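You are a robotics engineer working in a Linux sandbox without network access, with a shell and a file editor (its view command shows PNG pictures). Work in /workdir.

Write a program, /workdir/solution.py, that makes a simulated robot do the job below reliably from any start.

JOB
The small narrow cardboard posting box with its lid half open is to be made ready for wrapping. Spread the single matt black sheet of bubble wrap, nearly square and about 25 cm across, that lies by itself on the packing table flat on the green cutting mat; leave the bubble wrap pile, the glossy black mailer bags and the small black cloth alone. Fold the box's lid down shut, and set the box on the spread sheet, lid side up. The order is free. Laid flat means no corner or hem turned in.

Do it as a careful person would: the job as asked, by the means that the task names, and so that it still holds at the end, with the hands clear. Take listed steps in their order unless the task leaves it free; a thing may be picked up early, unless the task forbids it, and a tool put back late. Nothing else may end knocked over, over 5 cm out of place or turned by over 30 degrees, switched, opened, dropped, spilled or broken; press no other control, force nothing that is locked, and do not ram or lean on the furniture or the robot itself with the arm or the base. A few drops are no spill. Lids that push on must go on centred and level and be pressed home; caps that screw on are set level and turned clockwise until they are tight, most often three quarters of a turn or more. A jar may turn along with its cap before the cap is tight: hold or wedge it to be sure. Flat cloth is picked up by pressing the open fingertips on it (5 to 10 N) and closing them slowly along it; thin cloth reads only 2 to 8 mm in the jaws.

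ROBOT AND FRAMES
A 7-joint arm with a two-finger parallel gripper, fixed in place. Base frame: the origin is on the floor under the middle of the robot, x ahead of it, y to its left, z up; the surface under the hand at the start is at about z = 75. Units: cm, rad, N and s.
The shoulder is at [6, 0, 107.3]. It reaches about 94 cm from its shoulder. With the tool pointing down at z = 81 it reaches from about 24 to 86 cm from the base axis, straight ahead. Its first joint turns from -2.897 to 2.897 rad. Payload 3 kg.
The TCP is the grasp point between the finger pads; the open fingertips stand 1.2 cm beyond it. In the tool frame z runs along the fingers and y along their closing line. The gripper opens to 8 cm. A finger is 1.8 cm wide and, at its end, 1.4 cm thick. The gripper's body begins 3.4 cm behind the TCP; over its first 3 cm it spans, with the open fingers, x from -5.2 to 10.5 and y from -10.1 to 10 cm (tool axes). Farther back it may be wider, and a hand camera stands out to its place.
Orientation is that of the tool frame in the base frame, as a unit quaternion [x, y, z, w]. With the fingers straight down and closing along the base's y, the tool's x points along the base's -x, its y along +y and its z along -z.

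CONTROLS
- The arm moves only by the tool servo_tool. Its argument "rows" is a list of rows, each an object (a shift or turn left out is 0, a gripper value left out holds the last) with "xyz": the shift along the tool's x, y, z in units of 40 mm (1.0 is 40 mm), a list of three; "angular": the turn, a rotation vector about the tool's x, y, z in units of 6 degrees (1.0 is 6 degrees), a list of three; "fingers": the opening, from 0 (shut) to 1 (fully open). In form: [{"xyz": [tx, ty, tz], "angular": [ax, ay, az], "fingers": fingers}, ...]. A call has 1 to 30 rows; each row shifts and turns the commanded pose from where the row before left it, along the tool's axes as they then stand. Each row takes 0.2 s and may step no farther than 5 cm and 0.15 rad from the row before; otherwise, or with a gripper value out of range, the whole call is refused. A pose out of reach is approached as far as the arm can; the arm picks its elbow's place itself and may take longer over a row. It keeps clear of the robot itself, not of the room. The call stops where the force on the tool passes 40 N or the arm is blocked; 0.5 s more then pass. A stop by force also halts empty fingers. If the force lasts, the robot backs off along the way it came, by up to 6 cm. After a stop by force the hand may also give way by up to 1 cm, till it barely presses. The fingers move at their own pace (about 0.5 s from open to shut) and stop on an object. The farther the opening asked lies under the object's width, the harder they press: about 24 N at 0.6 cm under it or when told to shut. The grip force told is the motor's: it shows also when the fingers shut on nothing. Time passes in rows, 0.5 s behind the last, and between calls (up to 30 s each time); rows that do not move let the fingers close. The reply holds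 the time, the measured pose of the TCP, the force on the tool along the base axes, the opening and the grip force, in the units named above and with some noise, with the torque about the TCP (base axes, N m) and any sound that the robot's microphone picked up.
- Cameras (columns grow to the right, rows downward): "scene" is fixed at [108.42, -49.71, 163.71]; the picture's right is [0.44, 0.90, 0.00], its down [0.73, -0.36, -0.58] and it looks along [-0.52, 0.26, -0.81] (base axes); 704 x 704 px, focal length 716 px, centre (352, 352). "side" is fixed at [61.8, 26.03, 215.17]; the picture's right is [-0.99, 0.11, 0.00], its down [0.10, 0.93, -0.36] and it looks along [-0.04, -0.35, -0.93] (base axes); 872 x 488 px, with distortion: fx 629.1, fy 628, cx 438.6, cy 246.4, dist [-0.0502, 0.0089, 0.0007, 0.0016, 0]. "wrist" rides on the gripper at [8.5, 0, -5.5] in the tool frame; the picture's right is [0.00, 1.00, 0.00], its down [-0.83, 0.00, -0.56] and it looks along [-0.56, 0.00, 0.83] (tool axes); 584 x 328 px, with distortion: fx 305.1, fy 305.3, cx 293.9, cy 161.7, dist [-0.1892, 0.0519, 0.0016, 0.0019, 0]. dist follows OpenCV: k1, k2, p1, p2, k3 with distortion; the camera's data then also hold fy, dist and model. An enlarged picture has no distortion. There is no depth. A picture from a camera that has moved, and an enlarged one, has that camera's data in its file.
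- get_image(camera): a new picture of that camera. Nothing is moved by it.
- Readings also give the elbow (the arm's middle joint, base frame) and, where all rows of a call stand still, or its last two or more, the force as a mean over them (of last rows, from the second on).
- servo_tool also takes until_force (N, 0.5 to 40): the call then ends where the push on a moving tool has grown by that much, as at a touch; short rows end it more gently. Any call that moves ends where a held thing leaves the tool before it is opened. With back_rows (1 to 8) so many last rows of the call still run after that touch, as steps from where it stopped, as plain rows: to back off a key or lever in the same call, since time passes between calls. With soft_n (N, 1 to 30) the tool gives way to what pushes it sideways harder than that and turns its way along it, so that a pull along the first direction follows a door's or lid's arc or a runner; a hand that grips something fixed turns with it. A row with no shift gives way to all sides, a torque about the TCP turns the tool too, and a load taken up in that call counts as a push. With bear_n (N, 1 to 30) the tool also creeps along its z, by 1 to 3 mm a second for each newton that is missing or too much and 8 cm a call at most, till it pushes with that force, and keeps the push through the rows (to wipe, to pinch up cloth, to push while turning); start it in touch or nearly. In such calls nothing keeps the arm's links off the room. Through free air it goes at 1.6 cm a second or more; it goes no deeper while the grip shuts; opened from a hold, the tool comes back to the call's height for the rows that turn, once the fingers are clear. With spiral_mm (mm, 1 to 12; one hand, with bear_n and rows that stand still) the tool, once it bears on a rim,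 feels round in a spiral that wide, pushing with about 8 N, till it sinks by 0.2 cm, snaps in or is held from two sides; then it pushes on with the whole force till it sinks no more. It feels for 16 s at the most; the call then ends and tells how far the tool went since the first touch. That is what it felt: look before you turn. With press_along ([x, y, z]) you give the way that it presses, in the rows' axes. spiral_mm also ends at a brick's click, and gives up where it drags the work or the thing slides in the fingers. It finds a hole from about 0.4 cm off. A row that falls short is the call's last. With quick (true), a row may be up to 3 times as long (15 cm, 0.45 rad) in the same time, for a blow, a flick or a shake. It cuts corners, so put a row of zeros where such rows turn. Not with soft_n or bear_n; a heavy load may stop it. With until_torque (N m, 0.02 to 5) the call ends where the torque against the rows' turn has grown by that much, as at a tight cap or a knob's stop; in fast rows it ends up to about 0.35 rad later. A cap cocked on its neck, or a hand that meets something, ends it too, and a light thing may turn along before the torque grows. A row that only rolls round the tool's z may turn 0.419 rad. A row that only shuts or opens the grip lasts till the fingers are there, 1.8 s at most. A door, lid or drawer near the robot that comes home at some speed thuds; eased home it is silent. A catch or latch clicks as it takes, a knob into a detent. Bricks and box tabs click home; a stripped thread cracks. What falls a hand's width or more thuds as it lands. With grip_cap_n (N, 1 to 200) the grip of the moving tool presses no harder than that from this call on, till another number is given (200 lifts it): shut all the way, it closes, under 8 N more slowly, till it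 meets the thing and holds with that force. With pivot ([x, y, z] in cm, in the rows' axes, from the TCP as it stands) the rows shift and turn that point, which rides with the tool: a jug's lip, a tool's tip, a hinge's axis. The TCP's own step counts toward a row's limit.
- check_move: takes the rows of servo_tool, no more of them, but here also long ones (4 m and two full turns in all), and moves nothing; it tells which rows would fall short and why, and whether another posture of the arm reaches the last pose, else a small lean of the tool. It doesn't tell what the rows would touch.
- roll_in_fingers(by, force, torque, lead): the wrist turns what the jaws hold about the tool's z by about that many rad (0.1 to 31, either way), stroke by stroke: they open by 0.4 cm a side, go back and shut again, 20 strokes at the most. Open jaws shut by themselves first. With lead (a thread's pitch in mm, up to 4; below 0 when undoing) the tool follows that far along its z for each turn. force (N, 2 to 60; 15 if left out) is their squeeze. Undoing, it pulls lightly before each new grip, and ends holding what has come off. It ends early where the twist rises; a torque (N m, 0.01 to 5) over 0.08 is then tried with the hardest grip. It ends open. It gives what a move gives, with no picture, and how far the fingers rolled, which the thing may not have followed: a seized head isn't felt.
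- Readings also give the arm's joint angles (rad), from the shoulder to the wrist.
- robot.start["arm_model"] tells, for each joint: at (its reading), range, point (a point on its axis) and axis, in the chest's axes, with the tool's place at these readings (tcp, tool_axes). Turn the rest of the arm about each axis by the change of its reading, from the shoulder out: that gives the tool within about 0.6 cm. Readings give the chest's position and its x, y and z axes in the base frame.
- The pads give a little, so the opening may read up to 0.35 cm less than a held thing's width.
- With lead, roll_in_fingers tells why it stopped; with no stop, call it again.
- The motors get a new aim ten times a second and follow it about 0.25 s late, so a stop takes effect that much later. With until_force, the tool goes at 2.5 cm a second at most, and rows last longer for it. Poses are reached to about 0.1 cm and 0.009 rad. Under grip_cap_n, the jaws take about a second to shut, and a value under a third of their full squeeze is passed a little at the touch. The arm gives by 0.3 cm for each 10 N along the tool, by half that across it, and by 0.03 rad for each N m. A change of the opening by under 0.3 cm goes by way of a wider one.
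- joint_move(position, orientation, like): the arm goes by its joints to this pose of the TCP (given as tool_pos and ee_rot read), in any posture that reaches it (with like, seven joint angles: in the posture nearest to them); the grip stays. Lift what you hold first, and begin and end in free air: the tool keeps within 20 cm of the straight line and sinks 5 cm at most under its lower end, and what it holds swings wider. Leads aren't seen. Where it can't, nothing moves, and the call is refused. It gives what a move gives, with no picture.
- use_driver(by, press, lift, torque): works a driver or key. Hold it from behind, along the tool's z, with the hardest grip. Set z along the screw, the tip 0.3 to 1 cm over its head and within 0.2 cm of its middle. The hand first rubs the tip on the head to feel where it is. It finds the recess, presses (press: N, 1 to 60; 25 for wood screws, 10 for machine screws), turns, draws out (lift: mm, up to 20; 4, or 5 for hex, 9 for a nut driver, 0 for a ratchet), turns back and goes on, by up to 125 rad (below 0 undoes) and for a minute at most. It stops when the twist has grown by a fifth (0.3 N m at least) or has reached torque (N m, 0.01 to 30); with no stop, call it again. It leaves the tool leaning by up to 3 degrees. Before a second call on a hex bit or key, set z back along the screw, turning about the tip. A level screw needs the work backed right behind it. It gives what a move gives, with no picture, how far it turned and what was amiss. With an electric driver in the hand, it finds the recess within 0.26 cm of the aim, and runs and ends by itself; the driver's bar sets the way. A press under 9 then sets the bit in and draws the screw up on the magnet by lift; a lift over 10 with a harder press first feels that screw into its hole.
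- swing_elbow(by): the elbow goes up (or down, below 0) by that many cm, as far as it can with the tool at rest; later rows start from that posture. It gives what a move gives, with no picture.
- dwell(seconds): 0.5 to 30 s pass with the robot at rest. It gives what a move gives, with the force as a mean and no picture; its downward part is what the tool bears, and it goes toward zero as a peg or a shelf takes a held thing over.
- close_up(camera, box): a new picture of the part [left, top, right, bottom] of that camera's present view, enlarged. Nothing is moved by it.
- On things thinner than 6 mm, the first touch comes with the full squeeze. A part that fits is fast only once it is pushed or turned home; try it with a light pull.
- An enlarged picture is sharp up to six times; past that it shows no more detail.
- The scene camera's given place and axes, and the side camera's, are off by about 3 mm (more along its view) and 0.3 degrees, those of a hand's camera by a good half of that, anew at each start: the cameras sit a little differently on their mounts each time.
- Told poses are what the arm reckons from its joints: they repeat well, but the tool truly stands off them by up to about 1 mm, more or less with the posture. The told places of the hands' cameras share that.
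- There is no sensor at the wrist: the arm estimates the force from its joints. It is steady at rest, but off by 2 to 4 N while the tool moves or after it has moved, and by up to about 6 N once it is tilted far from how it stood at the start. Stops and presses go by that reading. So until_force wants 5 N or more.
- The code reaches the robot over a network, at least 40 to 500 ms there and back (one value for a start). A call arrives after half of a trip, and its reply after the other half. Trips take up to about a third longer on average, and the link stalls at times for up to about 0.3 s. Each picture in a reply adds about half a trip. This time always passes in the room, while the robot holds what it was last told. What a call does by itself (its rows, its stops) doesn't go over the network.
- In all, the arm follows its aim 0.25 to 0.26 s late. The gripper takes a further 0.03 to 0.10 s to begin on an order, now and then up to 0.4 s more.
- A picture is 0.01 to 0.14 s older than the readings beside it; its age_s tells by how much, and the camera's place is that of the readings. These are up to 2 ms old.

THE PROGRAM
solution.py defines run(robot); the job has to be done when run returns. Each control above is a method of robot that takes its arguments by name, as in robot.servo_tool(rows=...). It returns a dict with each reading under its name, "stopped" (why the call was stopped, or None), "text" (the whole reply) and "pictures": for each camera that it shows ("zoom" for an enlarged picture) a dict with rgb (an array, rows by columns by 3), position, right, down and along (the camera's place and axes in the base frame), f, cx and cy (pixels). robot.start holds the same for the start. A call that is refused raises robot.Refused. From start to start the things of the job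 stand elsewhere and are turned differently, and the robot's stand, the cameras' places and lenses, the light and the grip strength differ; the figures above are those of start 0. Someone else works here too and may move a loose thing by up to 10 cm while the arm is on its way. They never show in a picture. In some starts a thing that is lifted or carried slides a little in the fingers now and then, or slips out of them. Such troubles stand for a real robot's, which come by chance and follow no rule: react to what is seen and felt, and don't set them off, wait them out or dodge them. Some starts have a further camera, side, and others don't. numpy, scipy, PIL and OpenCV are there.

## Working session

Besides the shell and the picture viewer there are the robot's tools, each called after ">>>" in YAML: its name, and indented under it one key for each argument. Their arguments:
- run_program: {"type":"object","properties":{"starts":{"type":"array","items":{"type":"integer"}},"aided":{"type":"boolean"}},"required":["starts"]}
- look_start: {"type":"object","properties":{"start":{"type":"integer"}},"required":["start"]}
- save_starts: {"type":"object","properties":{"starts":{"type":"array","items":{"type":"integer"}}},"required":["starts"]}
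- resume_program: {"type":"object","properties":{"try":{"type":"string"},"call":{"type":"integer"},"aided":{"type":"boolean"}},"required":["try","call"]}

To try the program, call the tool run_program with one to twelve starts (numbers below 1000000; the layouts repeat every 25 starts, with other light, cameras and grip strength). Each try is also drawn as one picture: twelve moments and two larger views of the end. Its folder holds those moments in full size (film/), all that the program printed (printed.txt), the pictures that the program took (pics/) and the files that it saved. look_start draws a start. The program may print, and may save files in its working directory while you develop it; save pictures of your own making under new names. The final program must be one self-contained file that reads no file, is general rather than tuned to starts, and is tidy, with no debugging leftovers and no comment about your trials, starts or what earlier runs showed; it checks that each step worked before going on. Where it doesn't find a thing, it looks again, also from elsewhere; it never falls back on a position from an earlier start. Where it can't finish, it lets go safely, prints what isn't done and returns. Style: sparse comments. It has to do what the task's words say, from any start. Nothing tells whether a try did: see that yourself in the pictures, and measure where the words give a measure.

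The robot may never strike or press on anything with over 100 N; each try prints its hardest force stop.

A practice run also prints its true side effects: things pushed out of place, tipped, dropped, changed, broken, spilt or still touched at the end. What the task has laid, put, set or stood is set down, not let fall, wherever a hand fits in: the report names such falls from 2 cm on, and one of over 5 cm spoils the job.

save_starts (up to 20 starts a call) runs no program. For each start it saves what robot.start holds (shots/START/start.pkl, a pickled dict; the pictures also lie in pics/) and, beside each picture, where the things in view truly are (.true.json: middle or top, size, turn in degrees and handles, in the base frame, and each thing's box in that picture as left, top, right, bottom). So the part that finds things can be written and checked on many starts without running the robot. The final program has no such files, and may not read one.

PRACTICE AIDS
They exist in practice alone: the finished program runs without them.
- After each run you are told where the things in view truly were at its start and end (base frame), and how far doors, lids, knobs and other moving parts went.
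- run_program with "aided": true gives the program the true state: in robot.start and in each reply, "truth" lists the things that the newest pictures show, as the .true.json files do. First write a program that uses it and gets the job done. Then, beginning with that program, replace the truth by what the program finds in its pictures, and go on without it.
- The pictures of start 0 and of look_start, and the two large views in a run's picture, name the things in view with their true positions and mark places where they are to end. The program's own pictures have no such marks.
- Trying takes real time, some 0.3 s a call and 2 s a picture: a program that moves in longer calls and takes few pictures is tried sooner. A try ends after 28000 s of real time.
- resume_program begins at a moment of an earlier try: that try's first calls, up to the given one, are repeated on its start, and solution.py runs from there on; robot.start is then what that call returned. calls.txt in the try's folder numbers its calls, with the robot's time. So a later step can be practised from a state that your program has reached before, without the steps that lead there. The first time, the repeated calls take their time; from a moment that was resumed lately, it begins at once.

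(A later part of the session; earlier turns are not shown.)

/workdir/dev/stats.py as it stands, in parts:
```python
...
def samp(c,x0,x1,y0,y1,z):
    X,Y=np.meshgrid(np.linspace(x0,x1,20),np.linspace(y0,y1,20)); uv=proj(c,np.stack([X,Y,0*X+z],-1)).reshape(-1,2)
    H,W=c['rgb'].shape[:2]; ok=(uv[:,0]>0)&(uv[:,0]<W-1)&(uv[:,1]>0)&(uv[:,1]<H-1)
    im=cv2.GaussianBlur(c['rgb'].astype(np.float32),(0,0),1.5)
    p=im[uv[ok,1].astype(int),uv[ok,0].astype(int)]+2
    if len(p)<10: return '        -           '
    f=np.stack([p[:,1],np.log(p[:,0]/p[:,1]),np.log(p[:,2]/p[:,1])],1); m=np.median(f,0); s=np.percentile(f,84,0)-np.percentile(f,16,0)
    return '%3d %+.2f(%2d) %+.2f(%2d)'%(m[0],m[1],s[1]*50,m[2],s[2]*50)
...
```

View /workdir/start0/pics/000_scene.png

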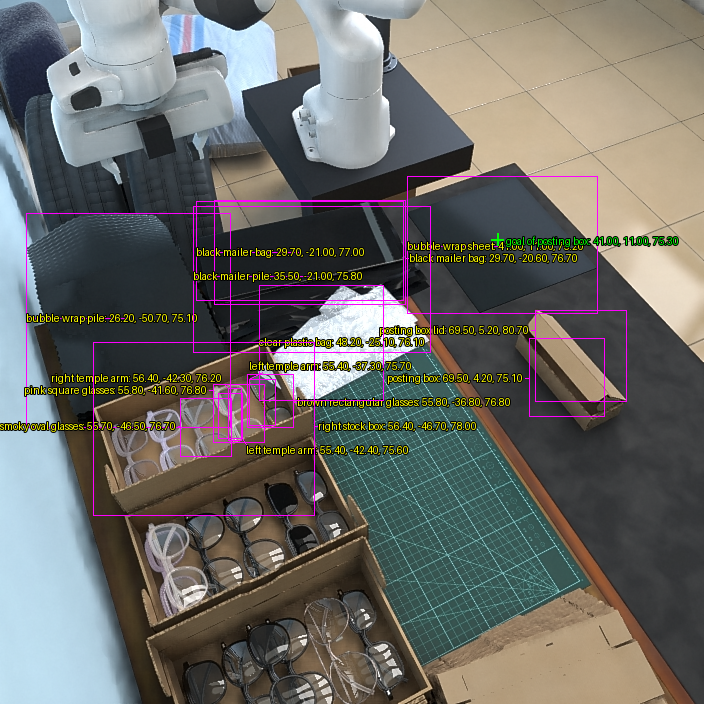

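```bash
cd /workdir && cat dev/sheetm.py dev/mont.py dev/stats.py && python dev/sheetm.py survey0,survey1,open_front runs/011_start1 runs/011_start4 runs/011_start6 runs/011_start13 runs/011_start18 runs/011_start21; ls -la pics/m.png
```

```text
import pickle,sys,cv2,numpy as np
tags=sys.argv[1].split(','); rows=[]
for d in sys.argv[2:]:
    st,log=pickle.load(open(d+'/log.pkl','rb')); L={t[0]:t[1] for t in log}
    rows.append(np.hstack([cv2.resize(L[t]['rgb'],(438,246),interpolation=cv2.INTER_AREA) for t in tags]))
cv2.imwrite('pics/m.png',np.vstack(rows)[...,::-1])
import sys
from PIL import Image, ImageDraw
# mont.py out cols width files...
out,cols,w=sys.argv[1],int(sys.argv[2]),int(sys.argv[3]); fs=sys.argv[4:]
ims=[Image.open(f).convert('RGB') for f in fs]
ims=[i.resize((w,int(i.height*w/i.width)),Image.LANCZOS) for i in ims]
rows=[ims[i:i+cols] for i in range(0,len(ims),cols)]
H=sum(max(i.height for i in r) for r in rows)
W=Image.new('RGB',(cols*w,H)); y=0;k=0
for r in rows:
    for j,i in enumerate(r):
        W.paste(i,(j*w,y)); ImageDraw.Draw(W).text((j*w+3,y+3),'/'.join(fs[k].split('/')[-3:]),fill='yellow'); k+=1
    y+=max(i.height for i in r)
W.save(out)
import pickle,glob,json,cv2,numpy as np
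def proj(c,P):
    d=np.asarray(P,float)-c['position']; z=d@c['along']; x=d@c['right']/z; y=d@c['down']/z
    if c.get('dist') is not None:
        k1,k2,p1,p2,k3=c['dist']; r=x*x+y*y; k=1+r*(k1+r*(k2+r*k3))
        x,y=x*k+2*p1*x*y+p2*(r+2*x*x),y*k+p1*(r+2*y*y)+2*p2*x*y
    return np.stack([c['cx']+c['f']*x,c['cy']+c.get('fy',c['f'])*y],-1)
def samp(c,x0,x1,y0,y1,z):
    X,Y=np.meshgrid(np.linspace(x0,x1,20),np.linspace(y0,y1,20)); uv=proj(c,np.stack([X,Y,0*X+z],-1)).reshape(-1,2)
    H,W=c['rgb'].shape[:2]; ok=(uv[:,0]>0)&(uv[:,0]<W-1)&(uv[:,1]>0)&(uv[:,1]<H-1)
    im=cv2.GaussianBlur(c['rgb'].astype(np.float32),(0,0),1.5)
    p=im[uv[ok,1].astype(int),uv[ok,0].astype(int)]+2
    if len(p)<10: return '        -           '
    f=np.stack([p[:,1],np.log(p[:,0]/p[:,1]),np.log(p[:,2]/p[:,1])],1); m=np.median(f,0); s=np.percentile(f,84,0)-np.percentile(f,16,0)
    return '%3d %+.2f(%2d) %+.2f(%2d)'%(m[0],m[1],s[1]*50,m[2],s[2]*50)
print('      table | sheet | mat | strip | card stack | mailer')
def line(tag,c,s):
    print(tag,samp(c,55,58,8+s,22+s,75),'|',samp(c,31,51,2+s,20+s,75.2),'|',samp(c,62,88,-28+s,-13+s,75.2),'|',samp(c,80,90,-9+s,-8+s,75),'|',samp(c,103,110,-28+s,-18+s,80),'|',samp(c,24,34,-30+s,-12+s,77))
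for d in sorted(glob.glob('runs/011_start*')):
    st,log=pickle.load(open(d+'/log.pkl','rb')); s=log[0][3]['bubble wrap sheet']['centre'][1]-11
    line('w0',log[0][1],s); line('w1',log[1][1],s)
for i in range(0,40,3):
    st=pickle.load(open(f'shots/{i}/start.pkl','rb')); s=[t for t in json.load(open(f'shots/{i}/pics/000_scene.true.json'))['things'] if t['name']=='bubble wrap sheet'][0]['centre'][1]-11
    line('%2d'%i,st['pictures']['scene'],s)
-rw-r--r-- 1 agent agent 2881374 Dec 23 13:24 pics/m.png
```

View /workdir/pics/m.png

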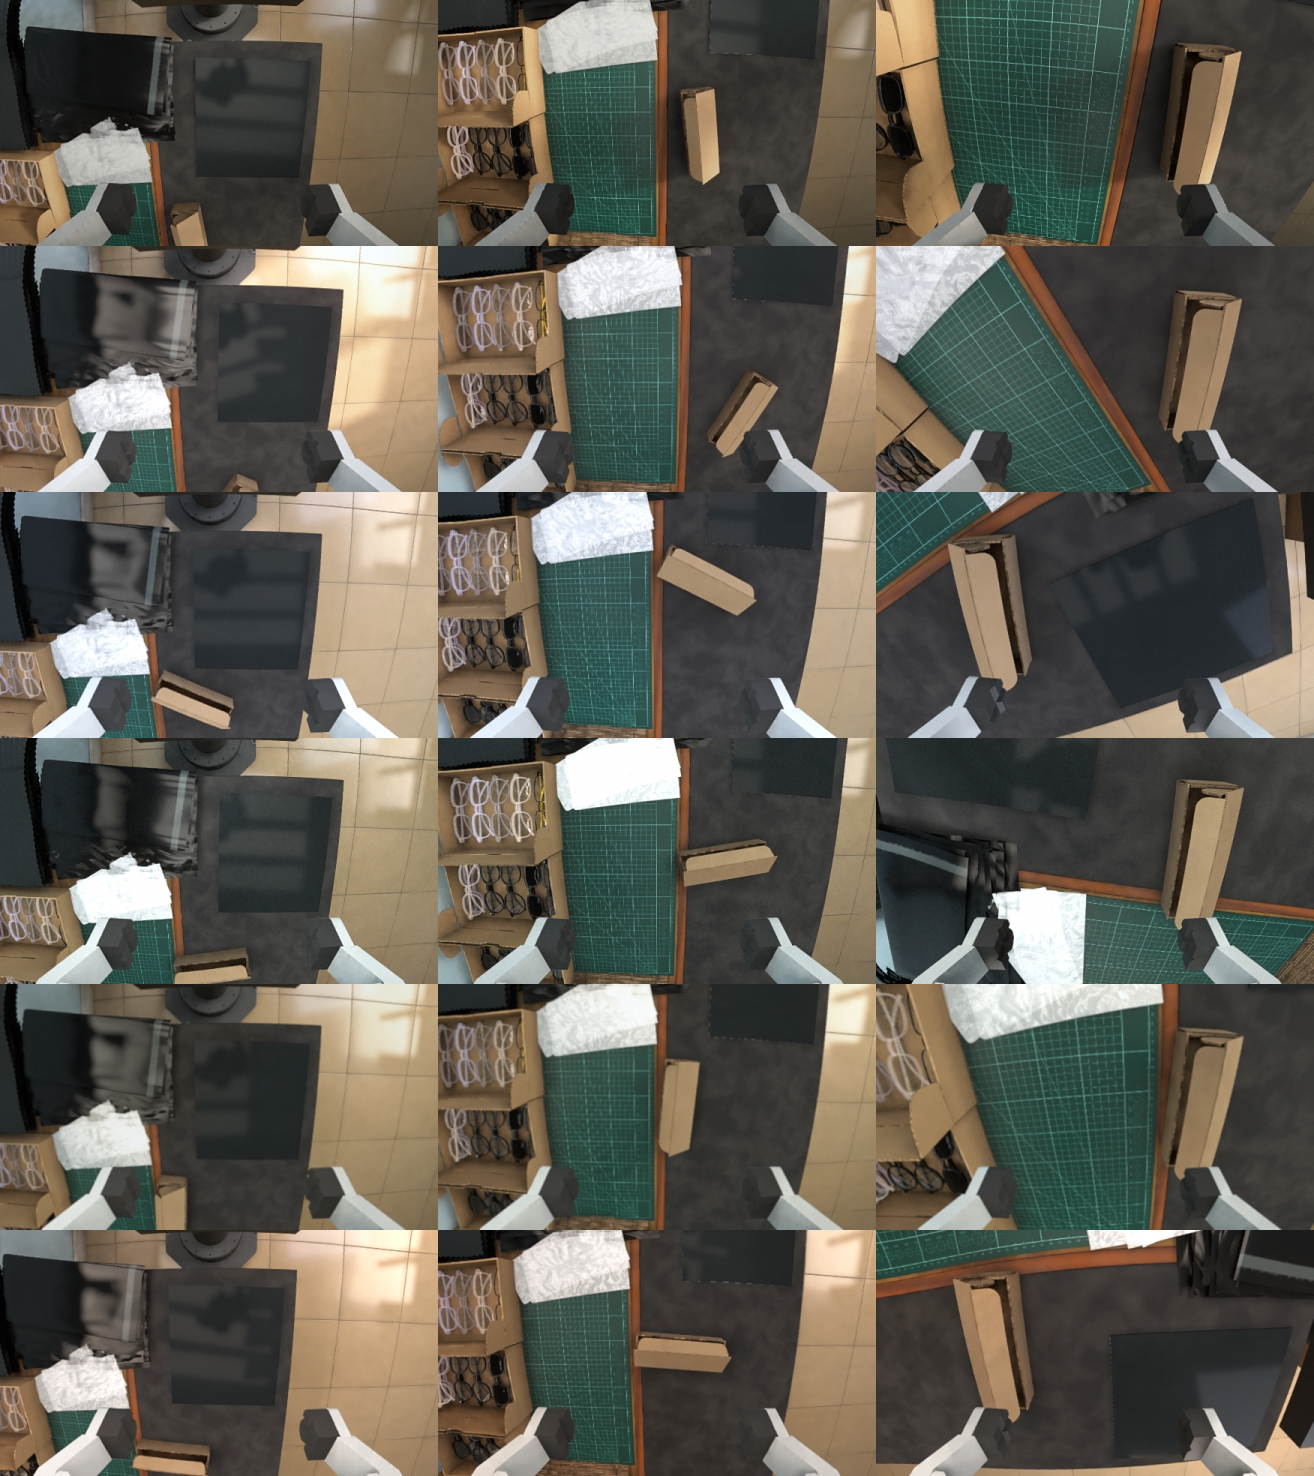

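```bash
cd /workdir && python dev/sheetm.py open_top,folded_top,shut_top runs/011_start1 runs/011_start4 runs/011_start6 runs/011_start13 runs/011_start18 runs/011_start21
```

```text
(no output)
```

View /workdir/pics/m.png

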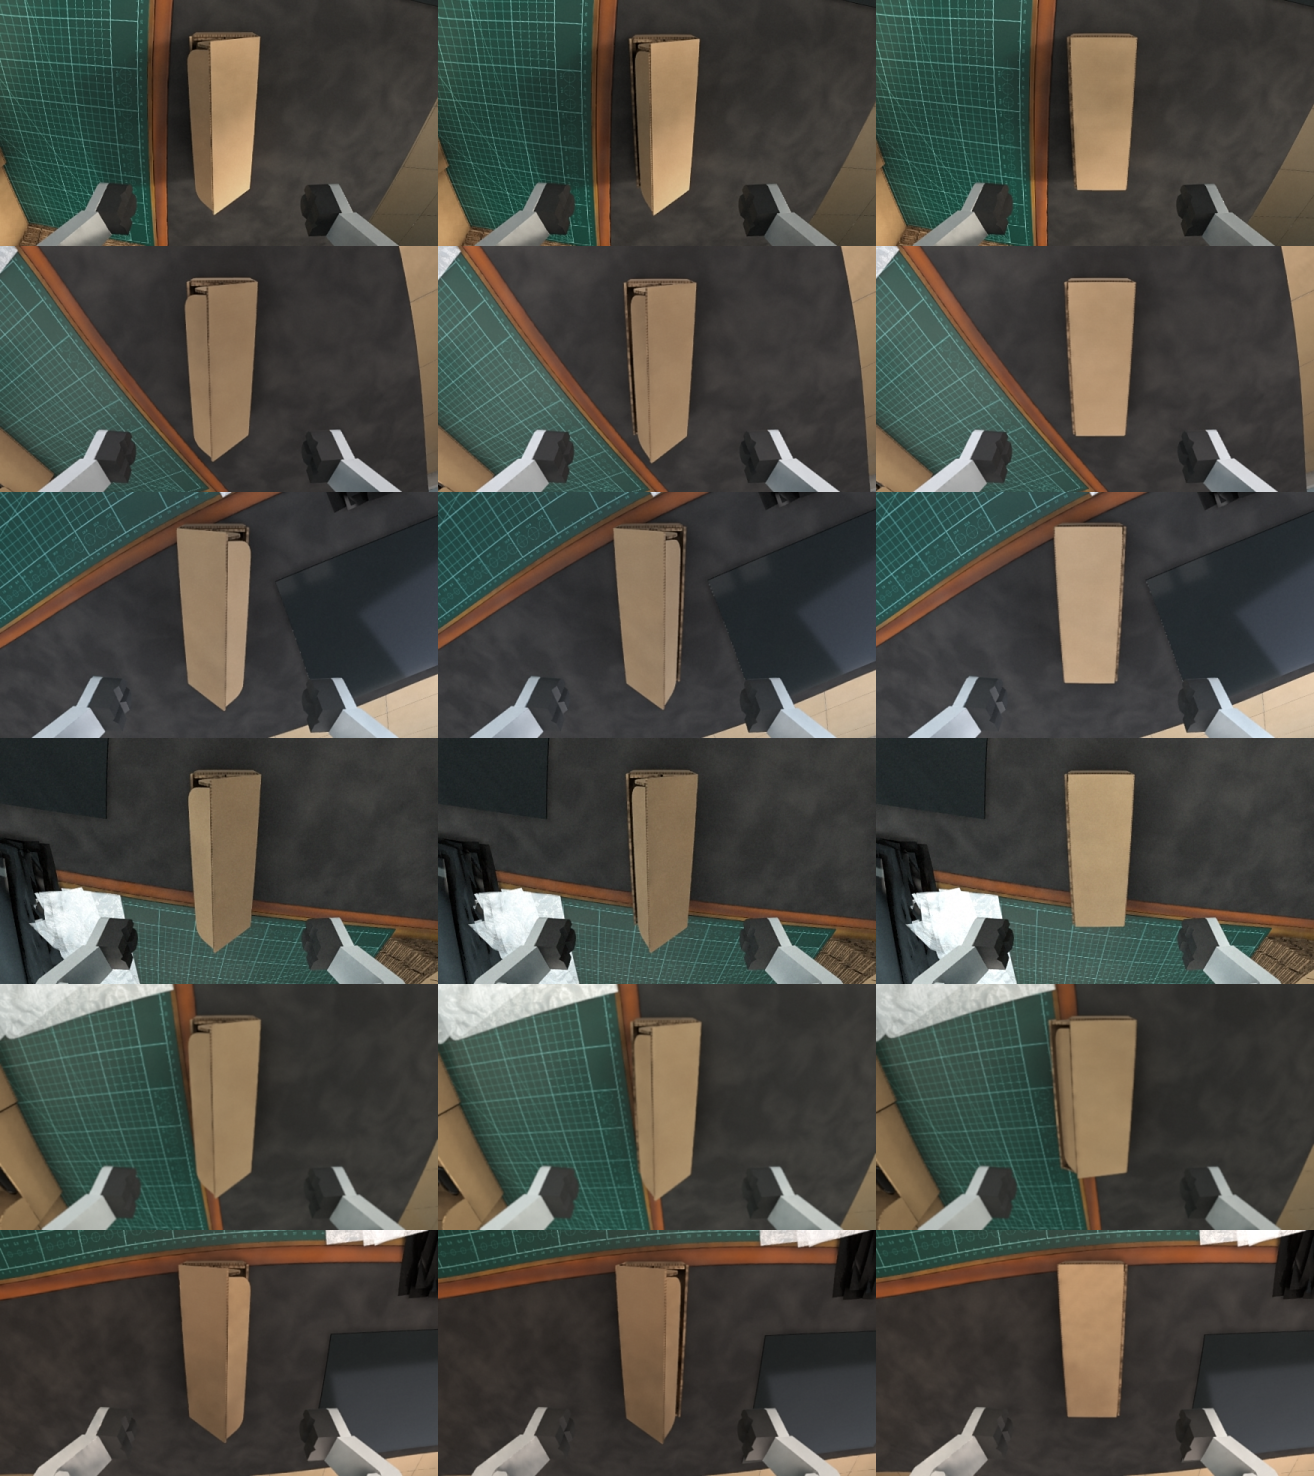

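```bash
cd /workdir && python dev/sheetm.py sheet_low,laid,set_top,end runs/011_start1 runs/011_start4 runs/011_start6 runs/011_start13 runs/011_start18 runs/011_start21
```

```text
(no output)
```

View /workdir/pics/m.png

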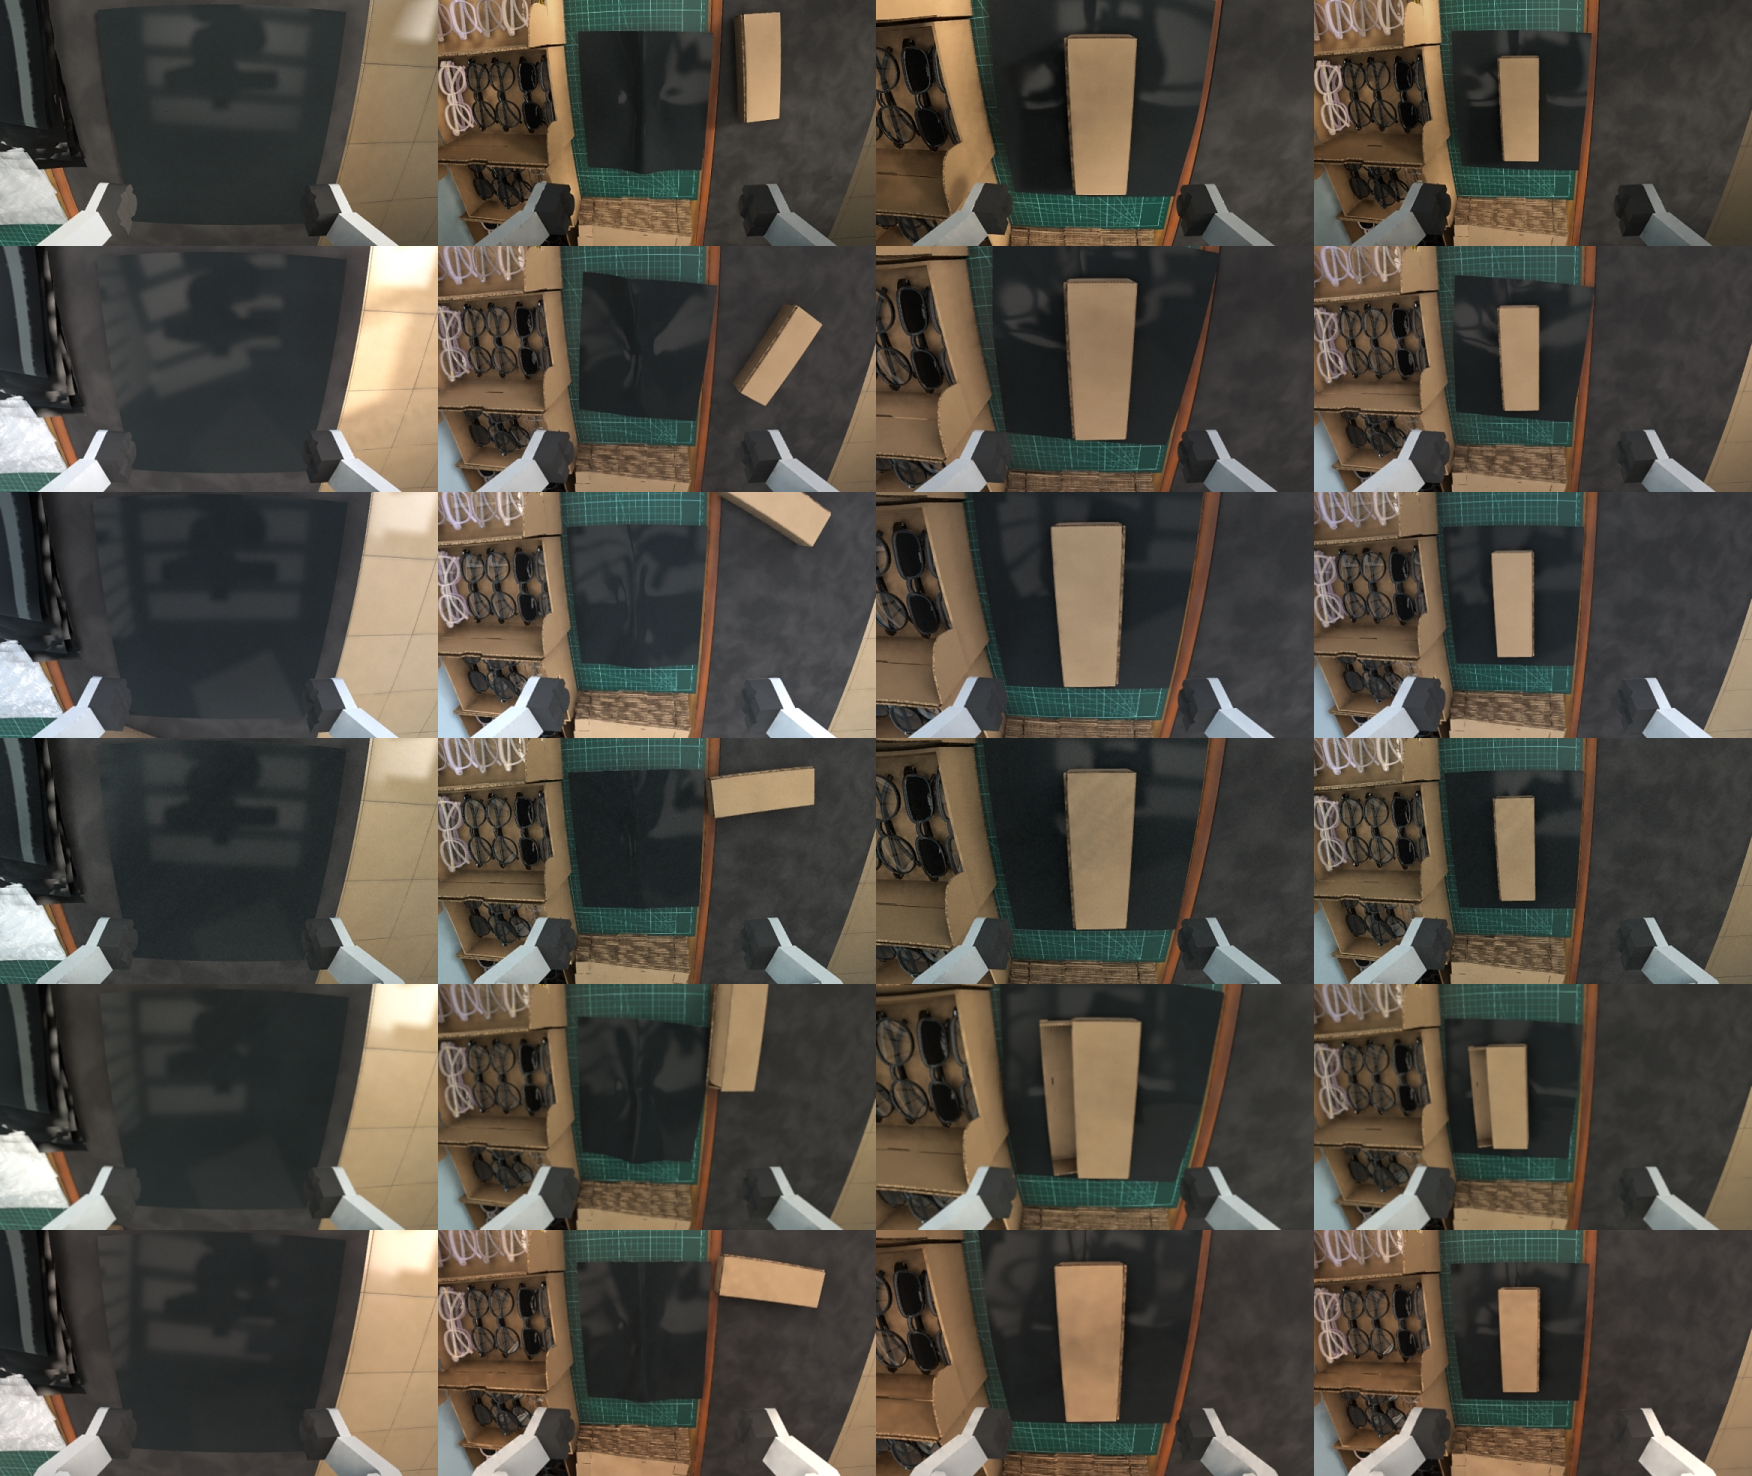

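```bash
cd /workdir && cat > dev/chk.py <<'EOF'
import pickle,glob,json,cv2,numpy as np
exec(open('dev/stats.py').read().split("print('      table")[0])
S=set();B=set()
for i in range(40):
    T=[]
    for c in ['scene','side','wrist']:
        try: T+=json.load(open(f'shots/{i}/pics/000_{c}.true.json'))['things']
        except: pass
    s=[t for t in T if t['name']=='bubble wrap sheet'][0]; b=[t for t in T if t['name']=='posting box']; l=[t for t in T if t['name']=='posting box lid'][0]
    S.add((tuple(s['centre']),str(s['own_corners'])));
    if i<25: print(i,s['centre'][1]-11,b[0]['centre'] if b else None,b[0]['yaw'] if b else None,b[0]['size'] if b else None,l['now'])
print(S)
st,log=pickle.load(open('runs/011_start6/log.pkl','rb'))
print({k:v for k,v in log[0][1].items() if k!='rgb'})
for d in sorted(glob.glob('runs/011_start*'))[:3]:
    st,log=pickle.load(open(d+'/log.pkl','rb')); s=log[0][3]['bubble wrap sheet']['centre'][1]-11
    for t in log:
        if 'scene' not in t[0]: print(d[-7:],'%-13s'%t[0],samp(t[1],78,90,5+s,20+s,75),samp(t[1],54,58,8+s,20+s,75),samp(t[1],60,90,-28+s,-13+s,75))
EOF
python dev/chk.py
```

```text
0 0.0 [69.5, 4.2, 75.1] -88.0 [5.9, 16.8, 0.2] 45.6
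1 0.0 [68.7, -2.1, 75.1] -83.0 [5.9, 16.8, 0.2] 45.6
2 5.0 [70.3, 2.1, 75.1] -76.0 [5.9, 16.8, 0.2] 45.6
3 0.0 [65.1, -0.4, 75.1] -67.0 [5.9, 16.8, 0.2] 45.6
4 5.0 [76.2, 7.3, 75.1] -119.0 [5.9, 16.8, 0.2] 45.6
5 0.0 [76.2, 1.3, 75.1] -78.0 [5.9, 16.8, 0.2] 45.6
6 0.0 [60.3, -1.0, 75.1] 154.0 [5.9, 16.8, 0.2] 45.6
7 0.0 [63.2, 0.4, 75.1] -66.0 [5.9, 16.8, 0.2] 45.6
8 0.0 [69.6, 2.9, 75.1] -97.0 [5.9, 16.8, 0.2] 45.6
9 0.0 [63.4, -1.8, 75.1] -114.0 [5.9, 16.8, 0.2] 45.6
10 0.0 [72.6, 3.9, 75.1] -112.0 [5.9, 16.8, 0.2] 45.6
11 0.0 [68.2, 0.6, 75.1] -124.0 [5.9, 16.8, 0.2] 45.6
12 0.0 [75.7, -4.1, 75.1] -100.0 [5.9, 16.8, 0.2] 45.6
13 5.0 [67.0, 3.1, 75.1] -171.0 [5.9, 16.8, 0.2] 45.6
14 0.0 [67.5, -0.7, 75.1] -142.0 [5.9, 16.8, 0.2] 45.6
15 -5.0 [66.1, -8.9, 75.1] -107.0 [5.9, 16.8, 0.2] 45.6
16 -5.0 [64.0, -3.6, 75.1] -79.0 [5.9, 16.8, 0.2] 45.6
17 0.0 [61.4, -4.2, 75.1] -87.0 [5.9, 16.8, 0.2] 45.6
18 0.0 [66.3, -6.4, 75.1] -94.0 [5.9, 16.8, 0.2] 45.6
19 0.0 [71.2, -0.8, 75.1] -151.0 [5.9, 16.8, 0.2] 45.6
20 0.0 [63.9, 1.7, 75.1] 178.0 [5.9, 16.8, 0.2] 45.6
21 -5.0 [66.9, -6.0, 75.1] 175.0 [5.9, 16.8, 0.2] 45.6
22 0.0 [62.0, -2.7, 75.1] -54.0 [5.9, 16.8, 0.2] 45.6
23 5.0 [68.0, 7.1, 75.1] -111.0 [5.9, 16.8, 0.2] 45.6
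24 0.0 [77.4, -5.1, 75.1] -83.0 [5.9, 16.8, 0.2] 45.6
{((41.0, 11.0, 75.2), '[[53.7, 22.0, 75.2], [28.7, 22.5, 75.2], [28.3, 0.0, 75.2], [53.3, -0.5, 75.2]]'), ((41.0, 16.0, 75.2), '[[53.7, 27.0, 75.2], [28.7, 27.5, 75.2], [28.3, 5.0, 75.2], [53.3, 4.5, 75.2]]'), ((41.0, 6.0, 75.2), '[[53.7, 17.0, 75.2], [28.7, 17.5, 75.2], [28.3, -5.0, 75.2], [53.3, -5.5, 75.2]]')}
{'position': array([ 29.91,   4.98, 120.02]), 'right': array([-0.   ,  1.   , -0.003]), 'down': array([9.693e-01, 7.000e-04, 2.459e-01]), 'along': array([ 0.2459, -0.0029, -0.9693]), 'f': 305.1, 'cx': 293.9, 'cy': 161.7, 'fy': 305.3, 'dist': array([-0.1892,  0.0519,  0.0016,  0.0019,  0.    ]), 'model': 'radial', 'age_s': 0.023}
_start1 survey0               -             47 +0.05( 0) -0.06( 0)  60 -0.01(33) -0.08( 5)
_start1 survey1        59 +0.05( 3) -0.06( 1)  52 +0.04( 0) -0.06( 0)  78 -0.53(12) -0.13( 1)
_start1 open_front     66 +0.05( 4) -0.07( 2)  52 +0.04( 0) -0.06( 0)  76 -0.56(14) -0.13( 2)
_start1 open_top       63 +0.05( 3) -0.07( 2)  53 +0.04( 0) -0.06( 0)  76 -0.61(13) -0.13( 1)
_start1 prepinch       61 +0.05( 6) -0.07( 4)         -             81 -0.52(11) -0.13( 1)
_start1 folded_front   63 +0.05( 4) -0.07( 2)  49 +0.04( 0) -0.06( 0)  72 -0.56(14) -0.13( 2)
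_start1 folded_top     61 +0.05( 4) -0.07( 2)  52 +0.04( 0) -0.06( 0)  73 -0.61(11) -0.13( 2)
_start1 shut_top       64 +0.04( 4) -0.06( 2)  55 +0.04( 0) -0.06( 0)  80 -0.63(12) -0.14( 2)
_start1 sheet_high            -             51 +0.04( 0) -0.06( 0) 133 -0.00(33) -0.05( 6)
_start1 sheet_low             -             57 +0.04( 0) -0.06( 0) 108 -0.55(30) -0.11( 5)
_start1 sheet_held            -             60 -0.02( 3) -0.06( 2)  75 -0.62( 6) -0.14( 0)
_start1 sheet_over     65 +0.05( 0) -0.07( 0)         -             23 -0.12(11) -0.02( 7)
_start1 laid           67 +0.05( 0) -0.07( 0)  53 +0.04( 0) -0.06( 0)  40 -0.09(12) -0.03( 4)
_start1 grasp_top      62 +0.05( 3) -0.07( 2)  52 +0.04( 0) -0.06( 0)  40 -0.09(21) -0.04( 5)
_start1 pregrasp       65 +0.05( 3) -0.06( 1)         -             41 -0.09( 6) -0.03( 4)
_start1 box_over              -                    -            100 +0.21( 0) -0.30( 0)
_start1 set_top        68 +0.05( 0) -0.07( 0)         -             62 -0.02(15) -0.07(13)
_start1 end            64 +0.05( 0) -0.07( 0)  49 +0.04( 0) -0.06( 0)  56 -0.07(28) -0.10(13)
start13 survey0               -             65 -0.00( 0) -0.03( 0)  80 -0.62(31) -0.09( 4)
start13 survey1        63 -0.04( 3) -0.02( 1)  62 -0.00( 0) -0.03( 0)  82 -0.52( 5) -0.09( 1)
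start13 open_front     65 -0.00( 0) -0.03( 0)  57 -0.01( 0) -0.02( 0)  93 -0.37(25) -0.08( 4)
start13 open_top       59 -0.00( 0) -0.03( 0)  51 -0.01( 0) -0.02( 0)  90 -0.32(18) -0.08( 2)
start13 prepinch              -                    -            102 -0.26(23) -0.09( 9)
start13 folded_front   68 -0.00( 0) -0.03( 0)  60 -0.01( 0) -0.03( 0)  96 -0.37(25) -0.08( 4)
start13 folded_top     60 -0.00( 0) -0.03( 0)  51 -0.01( 0) -0.02( 0)  91 -0.32(18) -0.08( 3)
start13 shut_top       65 -0.00( 0) -0.03( 0)  56 -0.01( 0) -0.02( 0)  98 -0.33(17) -0.08( 2)
start13 sheet_high            -             54 -0.00( 0) -0.03( 0) 164 -0.05(26) -0.01( 4)
start13 sheet_low             -             64 -0.00( 0) -0.03( 0)  95 -0.46(20) -0.08( 4)
start13 sheet_held            -             41 -0.17( 2) +0.03( 1)  79 -0.49( 2) -0.09( 0)
start13 sheet_over     67 -0.01( 0) -0.03( 0)         -             36 -0.17( 6) +0.03( 3)
start13 laid           61 -0.01( 0) -0.03( 0)  61 -0.00( 0) -0.03( 0)  37 -0.17(10) +0.01( 4)
start13 grasp_top      67 -0.01( 0) -0.03( 0)  57 -0.01( 0) -0.03( 0)  51 -0.15( 8) +0.00( 5)
start13 pregrasp       55 -0.00( 0) -0.03( 0)         -             84 -0.15( 8) +0.00( 5)
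start13 box_over              -                    -             92 +0.13( 1) -0.24( 1)
start13 set_top        61 -0.00( 0) -0.03( 0)         -             53 -0.08(16) -0.02(13)
start13 end            59 -0.01( 0) -0.03( 0)  58 -0.01( 0) -0.03( 0)  62 -0.15(26) -0.06(14)
start18 survey0               -             55 +0.02( 0) -0.06( 0)  74 -0.02(29) -0.06( 5)
start18 survey1        58 +0.01( 1) -0.06( 0)  57 +0.02( 0) -0.06( 0)  80 -0.55( 7) -0.13( 1)
start18 open_front     63 +0.02( 0) -0.06( 0)  54 +0.02( 0) -0.05( 0)  80 -0.58( 5) -0.13( 1)
start18 open_top       57 -0.00( 2) -0.06( 1)  51 +0.02( 0) -0.06( 0)  81 -0.47(16) -0.12( 2)
start18 prepinch      156 -0.06( 1) -0.02( 0)         -             87 -0.38(23) -0.12( 4)
start18 folded_front   59 +0.02( 0) -0.06( 0)  51 +0.02( 0) -0.05( 0)  74 -0.58( 5) -0.13( 1)
start18 folded_top     61 -0.01( 2) -0.06( 1)  54 +0.01( 0) -0.05( 0)  85 -0.47(15) -0.12( 1)
start18 shut_top       55 -0.00( 2) -0.06( 1)  49 +0.02( 0) -0.06( 0)  78 -0.48(15) -0.12( 1)
start18 sheet_high            -             61 +0.02( 0) -0.06( 0) 189 -0.02(20) -0.03( 5)
start18 sheet_low             -             65 +0.02( 0) -0.06( 0) 108 -0.38(18) -0.10( 4)
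start18 sheet_held            -             58 +0.01(10) -0.05( 8)  90 -0.42( 5) -0.12( 0)
start18 sheet_over     56 +0.02( 0) -0.06( 0)         -             33 -0.14( 4) -0.01( 4)
start18 laid           57 +0.02( 0) -0.06( 0)  52 +0.01( 0) -0.06( 0)  39 -0.12(14) -0.03( 3)
start18 grasp_top      55 -0.01( 2) -0.06( 2)  50 +0.02( 0) -0.06( 0)  38 -0.14(13) -0.03( 4)
start18 pregrasp       59 +0.00( 4) -0.06( 2)         -             48 -0.13( 7) -0.03( 5)
start18 box_over              -                    -            103 +0.18( 1) -0.29( 1)
start18 set_top        63 +0.02( 0) -0.06( 0)         -             70 -0.02(15) -0.13(13)
start18 end            58 +0.02( 0) -0.06( 0)  52 +0.02( 0) -0.05( 0)  68 -0.07(28) -0.11(13)
```

```bash
cd /workdir && cat > dev/vis.py <<'EOF'
"""Shut the posting box, spread the bubble wrap sheet on the mat, set the box on it."""
from dataclasses import dataclass, replace

import cv2
import numpy as np
from scipy.ndimage import map_coordinates
from scipy.optimize import minimize
from scipy.spatial.transform import Rotation

TABLE = 75.0
UP = np.array([0.0, 0.0, 1.0])
SHEET = np.array([25.0, 22.5])
BOX = np.array([16.8, 6.1])
WALL, HINGE, LID, FLAP = 3.55, np.array([-2.9, 3.7]), 5.8, 2.75
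CELL = 0.25
GRID = np.stack(np.meshgrid(np.arange(10, 110, CELL), np.arange(-55, 50, CELL)), -1)


def axes(yaw):
    return np.array([[np.cos(yaw), np.sin(yaw)], [-np.sin(yaw), np.cos(yaw)]])


def wrap(angle, period=np.pi):
    return (angle + period / 2) % period - period / 2


def at(xy, height):
    xy = np.asarray(xy, float)
    return np.concatenate([xy, np.full(xy.shape[:-1] + (1,), TABLE + height)], -1)


def above(value, limit, width):
    return np.clip(0.5 + (value - limit) / width, 0, 1)


def colours(rgb, blur):
    """Brightness and the red and blue tints of each pixel."""
    red, green, blue = cv2.split(cv2.GaussianBlur(rgb.astype(np.float32), (0, 0), blur) + 2)
    return green, np.log(red / green), np.log(blue / green)


def table_colour(pictures):
    """The commonest dark grey, which is the table top's."""
    level, red, blue = np.concatenate([np.reshape(colours(p["rgb"], 2), (3, -1)) for p in pictures], 1)
    dark = (level > 25) & (level < 110) & (np.abs(red) < 0.25) & (np.abs(blue) < 0.25)
    counts, reds, blues = np.histogram2d(red[dark], blue[dark], 100, [[-0.25, 0.25]] * 2)
    i, j = np.unravel_index(cv2.GaussianBlur(counts, (0, 0), 1.2).argmax(), counts.shape)
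    near = dark & (np.hypot(red - reds[i], blue - blues[j]) < 0.025)
    return [float(np.median(c[near])) for c in (level, red, blue)]


class View:
    """A picture, with each pixel's likeness to cardboard, mat, table and sheet."""

    def __init__(self, picture, grey, hand=()):
        self.camera = picture
        self.seen = np.ones(picture["rgb"].shape[:2], np.float32)
        for part in hand:
            cv2.fillPoly(self.seen, [self.outline(part).astype(np.int32)], 0)
        level, red, blue = colours(picture["rgb"], 0.7)
        level, red, blue = level / grey[0], red - grey[1], blue - grey[2]
        self.card = (above(red - blue, 0.22, 0.12) * above(-red, -0.30, 0.08)
                     * above(red, 0.03, 0.06) * above(level, 0.9, 0.5))
        level, red, blue = colours(picture["rgb"], 1.2)
        level, red, blue = level / grey[0], red - grey[1], blue - grey[2]
        self.green = above(-red - blue, 0.2, 0.12) * above(-red, 0.12, 0.1)
        dark = (1 - self.green) * above(blue - red, -0.12, 0.1) * above(-level, -1.8, 0.4)
        cool = above(blue - red, 0.05, 0.1)
        self.table = dark * (1 - cool) * above(level, 0.55, 0.2)
        self.sheet = dark * (0.4 + 0.6 * cool)

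    def rays(self, points):
        cam = self.camera
        offset = points - cam["position"]
        depth = np.maximum(offset @ cam["along"], 0.5)
        return np.stack([offset @ cam["right"] / depth, offset @ cam["down"] / depth], -1)

    def pixels(self, rays):
        cam = self.camera
        x, y = np.moveaxis(np.clip(rays, -3, 3), -1, 0)
        if cam.get("dist") is not None:
            k1, k2, p1, p2, k3 = cam["dist"]
            r = x * x + y * y
            k = 1 + r * (k1 + r * (k2 + r * k3))
            x, y = x * k + 2 * p1 * x * y + p2 * (r + 2 * x * x), y * k + p1 * (r + 2 * y * y) + 2 * p2 * x * y
        return np.stack([cam["cx"] + cam["f"] * x, cam["cy"] + cam.get("fy", cam["f"]) * y], -1)

    def outline(self, corners):
        """The silhouette of a convex body, as closely spaced pixels."""
        rays = self.rays(corners)
        hull = rays[cv2.convexHull(rays.astype(np.float32), returnPoints=False)[:, 0]]
        steps = np.arange(24)[:, None] / 24
        return self.pixels((hull[:, None] + steps * (np.roll(hull, -1, 0) - hull)[:, None]).reshape(-1, 2))

    def sample(self, layer, points):
        """The layer's values at a 2-D array of points, and whether each is seen."""
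        pixels = self.pixels(self.rays(points)).astype(np.float32) - 0.5
        seen = cv2.remap(self.seen, pixels, None, cv2.INTER_LINEAR)
        return cv2.remap(getattr(self, layer), pixels, None, cv2.INTER_LINEAR) * seen, seen
EOF
cat > dev/data.py <<'EOF'
import pickle,glob,json,cv2,numpy as np,sys
exec(open('/workdir/dev/vis.py').read())
def hand_parts(p,R,gap):
    parts=[]
    for s in(-1,1):
        pts=[[x,s*y,z] for x in(-1.3,1.3) for y,z in[(gap/2-0.4,1.5),(gap/2+1.8,1.5),(gap/2-0.4,-3.4),(gap/2+3.5,-3.4)]]
        parts.append(p+np.array(pts)@R.T)
    return parts
def load(d):
    st,log=pickle.load(open(d+'/log.pkl','rb'))
    grey=table_colour([log[0][1],log[1][1]]); out={}
    for tag,pic,tr,acc,rd in log:
        if 'scene' in tag: continue
        R=Rotation.from_quat(rd['ee_rot']).as_matrix()
        out[tag]=(View(pic,grey,hand_parts(np.array(rd['tool_pos']),R,rd['finger_gap'])),acc,tr)
    return grey,out
DIRS=sorted(glob.glob('/workdir/runs/011_start*'))
EOF
cat > dev/t1.py <<'EOF'
exec(open('/workdir/dev/data.py').read())
rows=[]
for d in DIRS:
    grey,V=load(d); print(grey)
    r=[]
    for t in sys.argv[1].split(','):
        v=V[t][0]; im=np.dstack([v.card,v.green,v.sheet])*(0.4+0.6*v.seen[...,None])*255
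        r.append(cv2.resize(im,(438,246),interpolation=cv2.INTER_AREA))
    rows.append(np.hstack(r))
cv2.imwrite('pics/m.png',np.vstack(rows)[...,::-1])
EOF
python dev/t1.py survey0,survey1,folded_top,laid
```

```text
[56.29985809326172, 0.047298211604356766, -0.06323713064193726]
[62.168785095214844, -0.00673188641667366, -0.028276067227125168]
[56.82534408569336, 0.018896382302045822, -0.060718510299921036]
[57.04402160644531, 0.07838433980941772, -0.05275167524814606]
[63.54600524902344, 0.042358919978141785, -0.012866996228694916]
[64.19561767578125, -0.0006426849286071956, 0.031209154054522514][ WARN:0@2.113] global loadsave.cpp:1063 imwrite_ Unsupported depth image for selected encoder is fallbacked to CV_8U.
```

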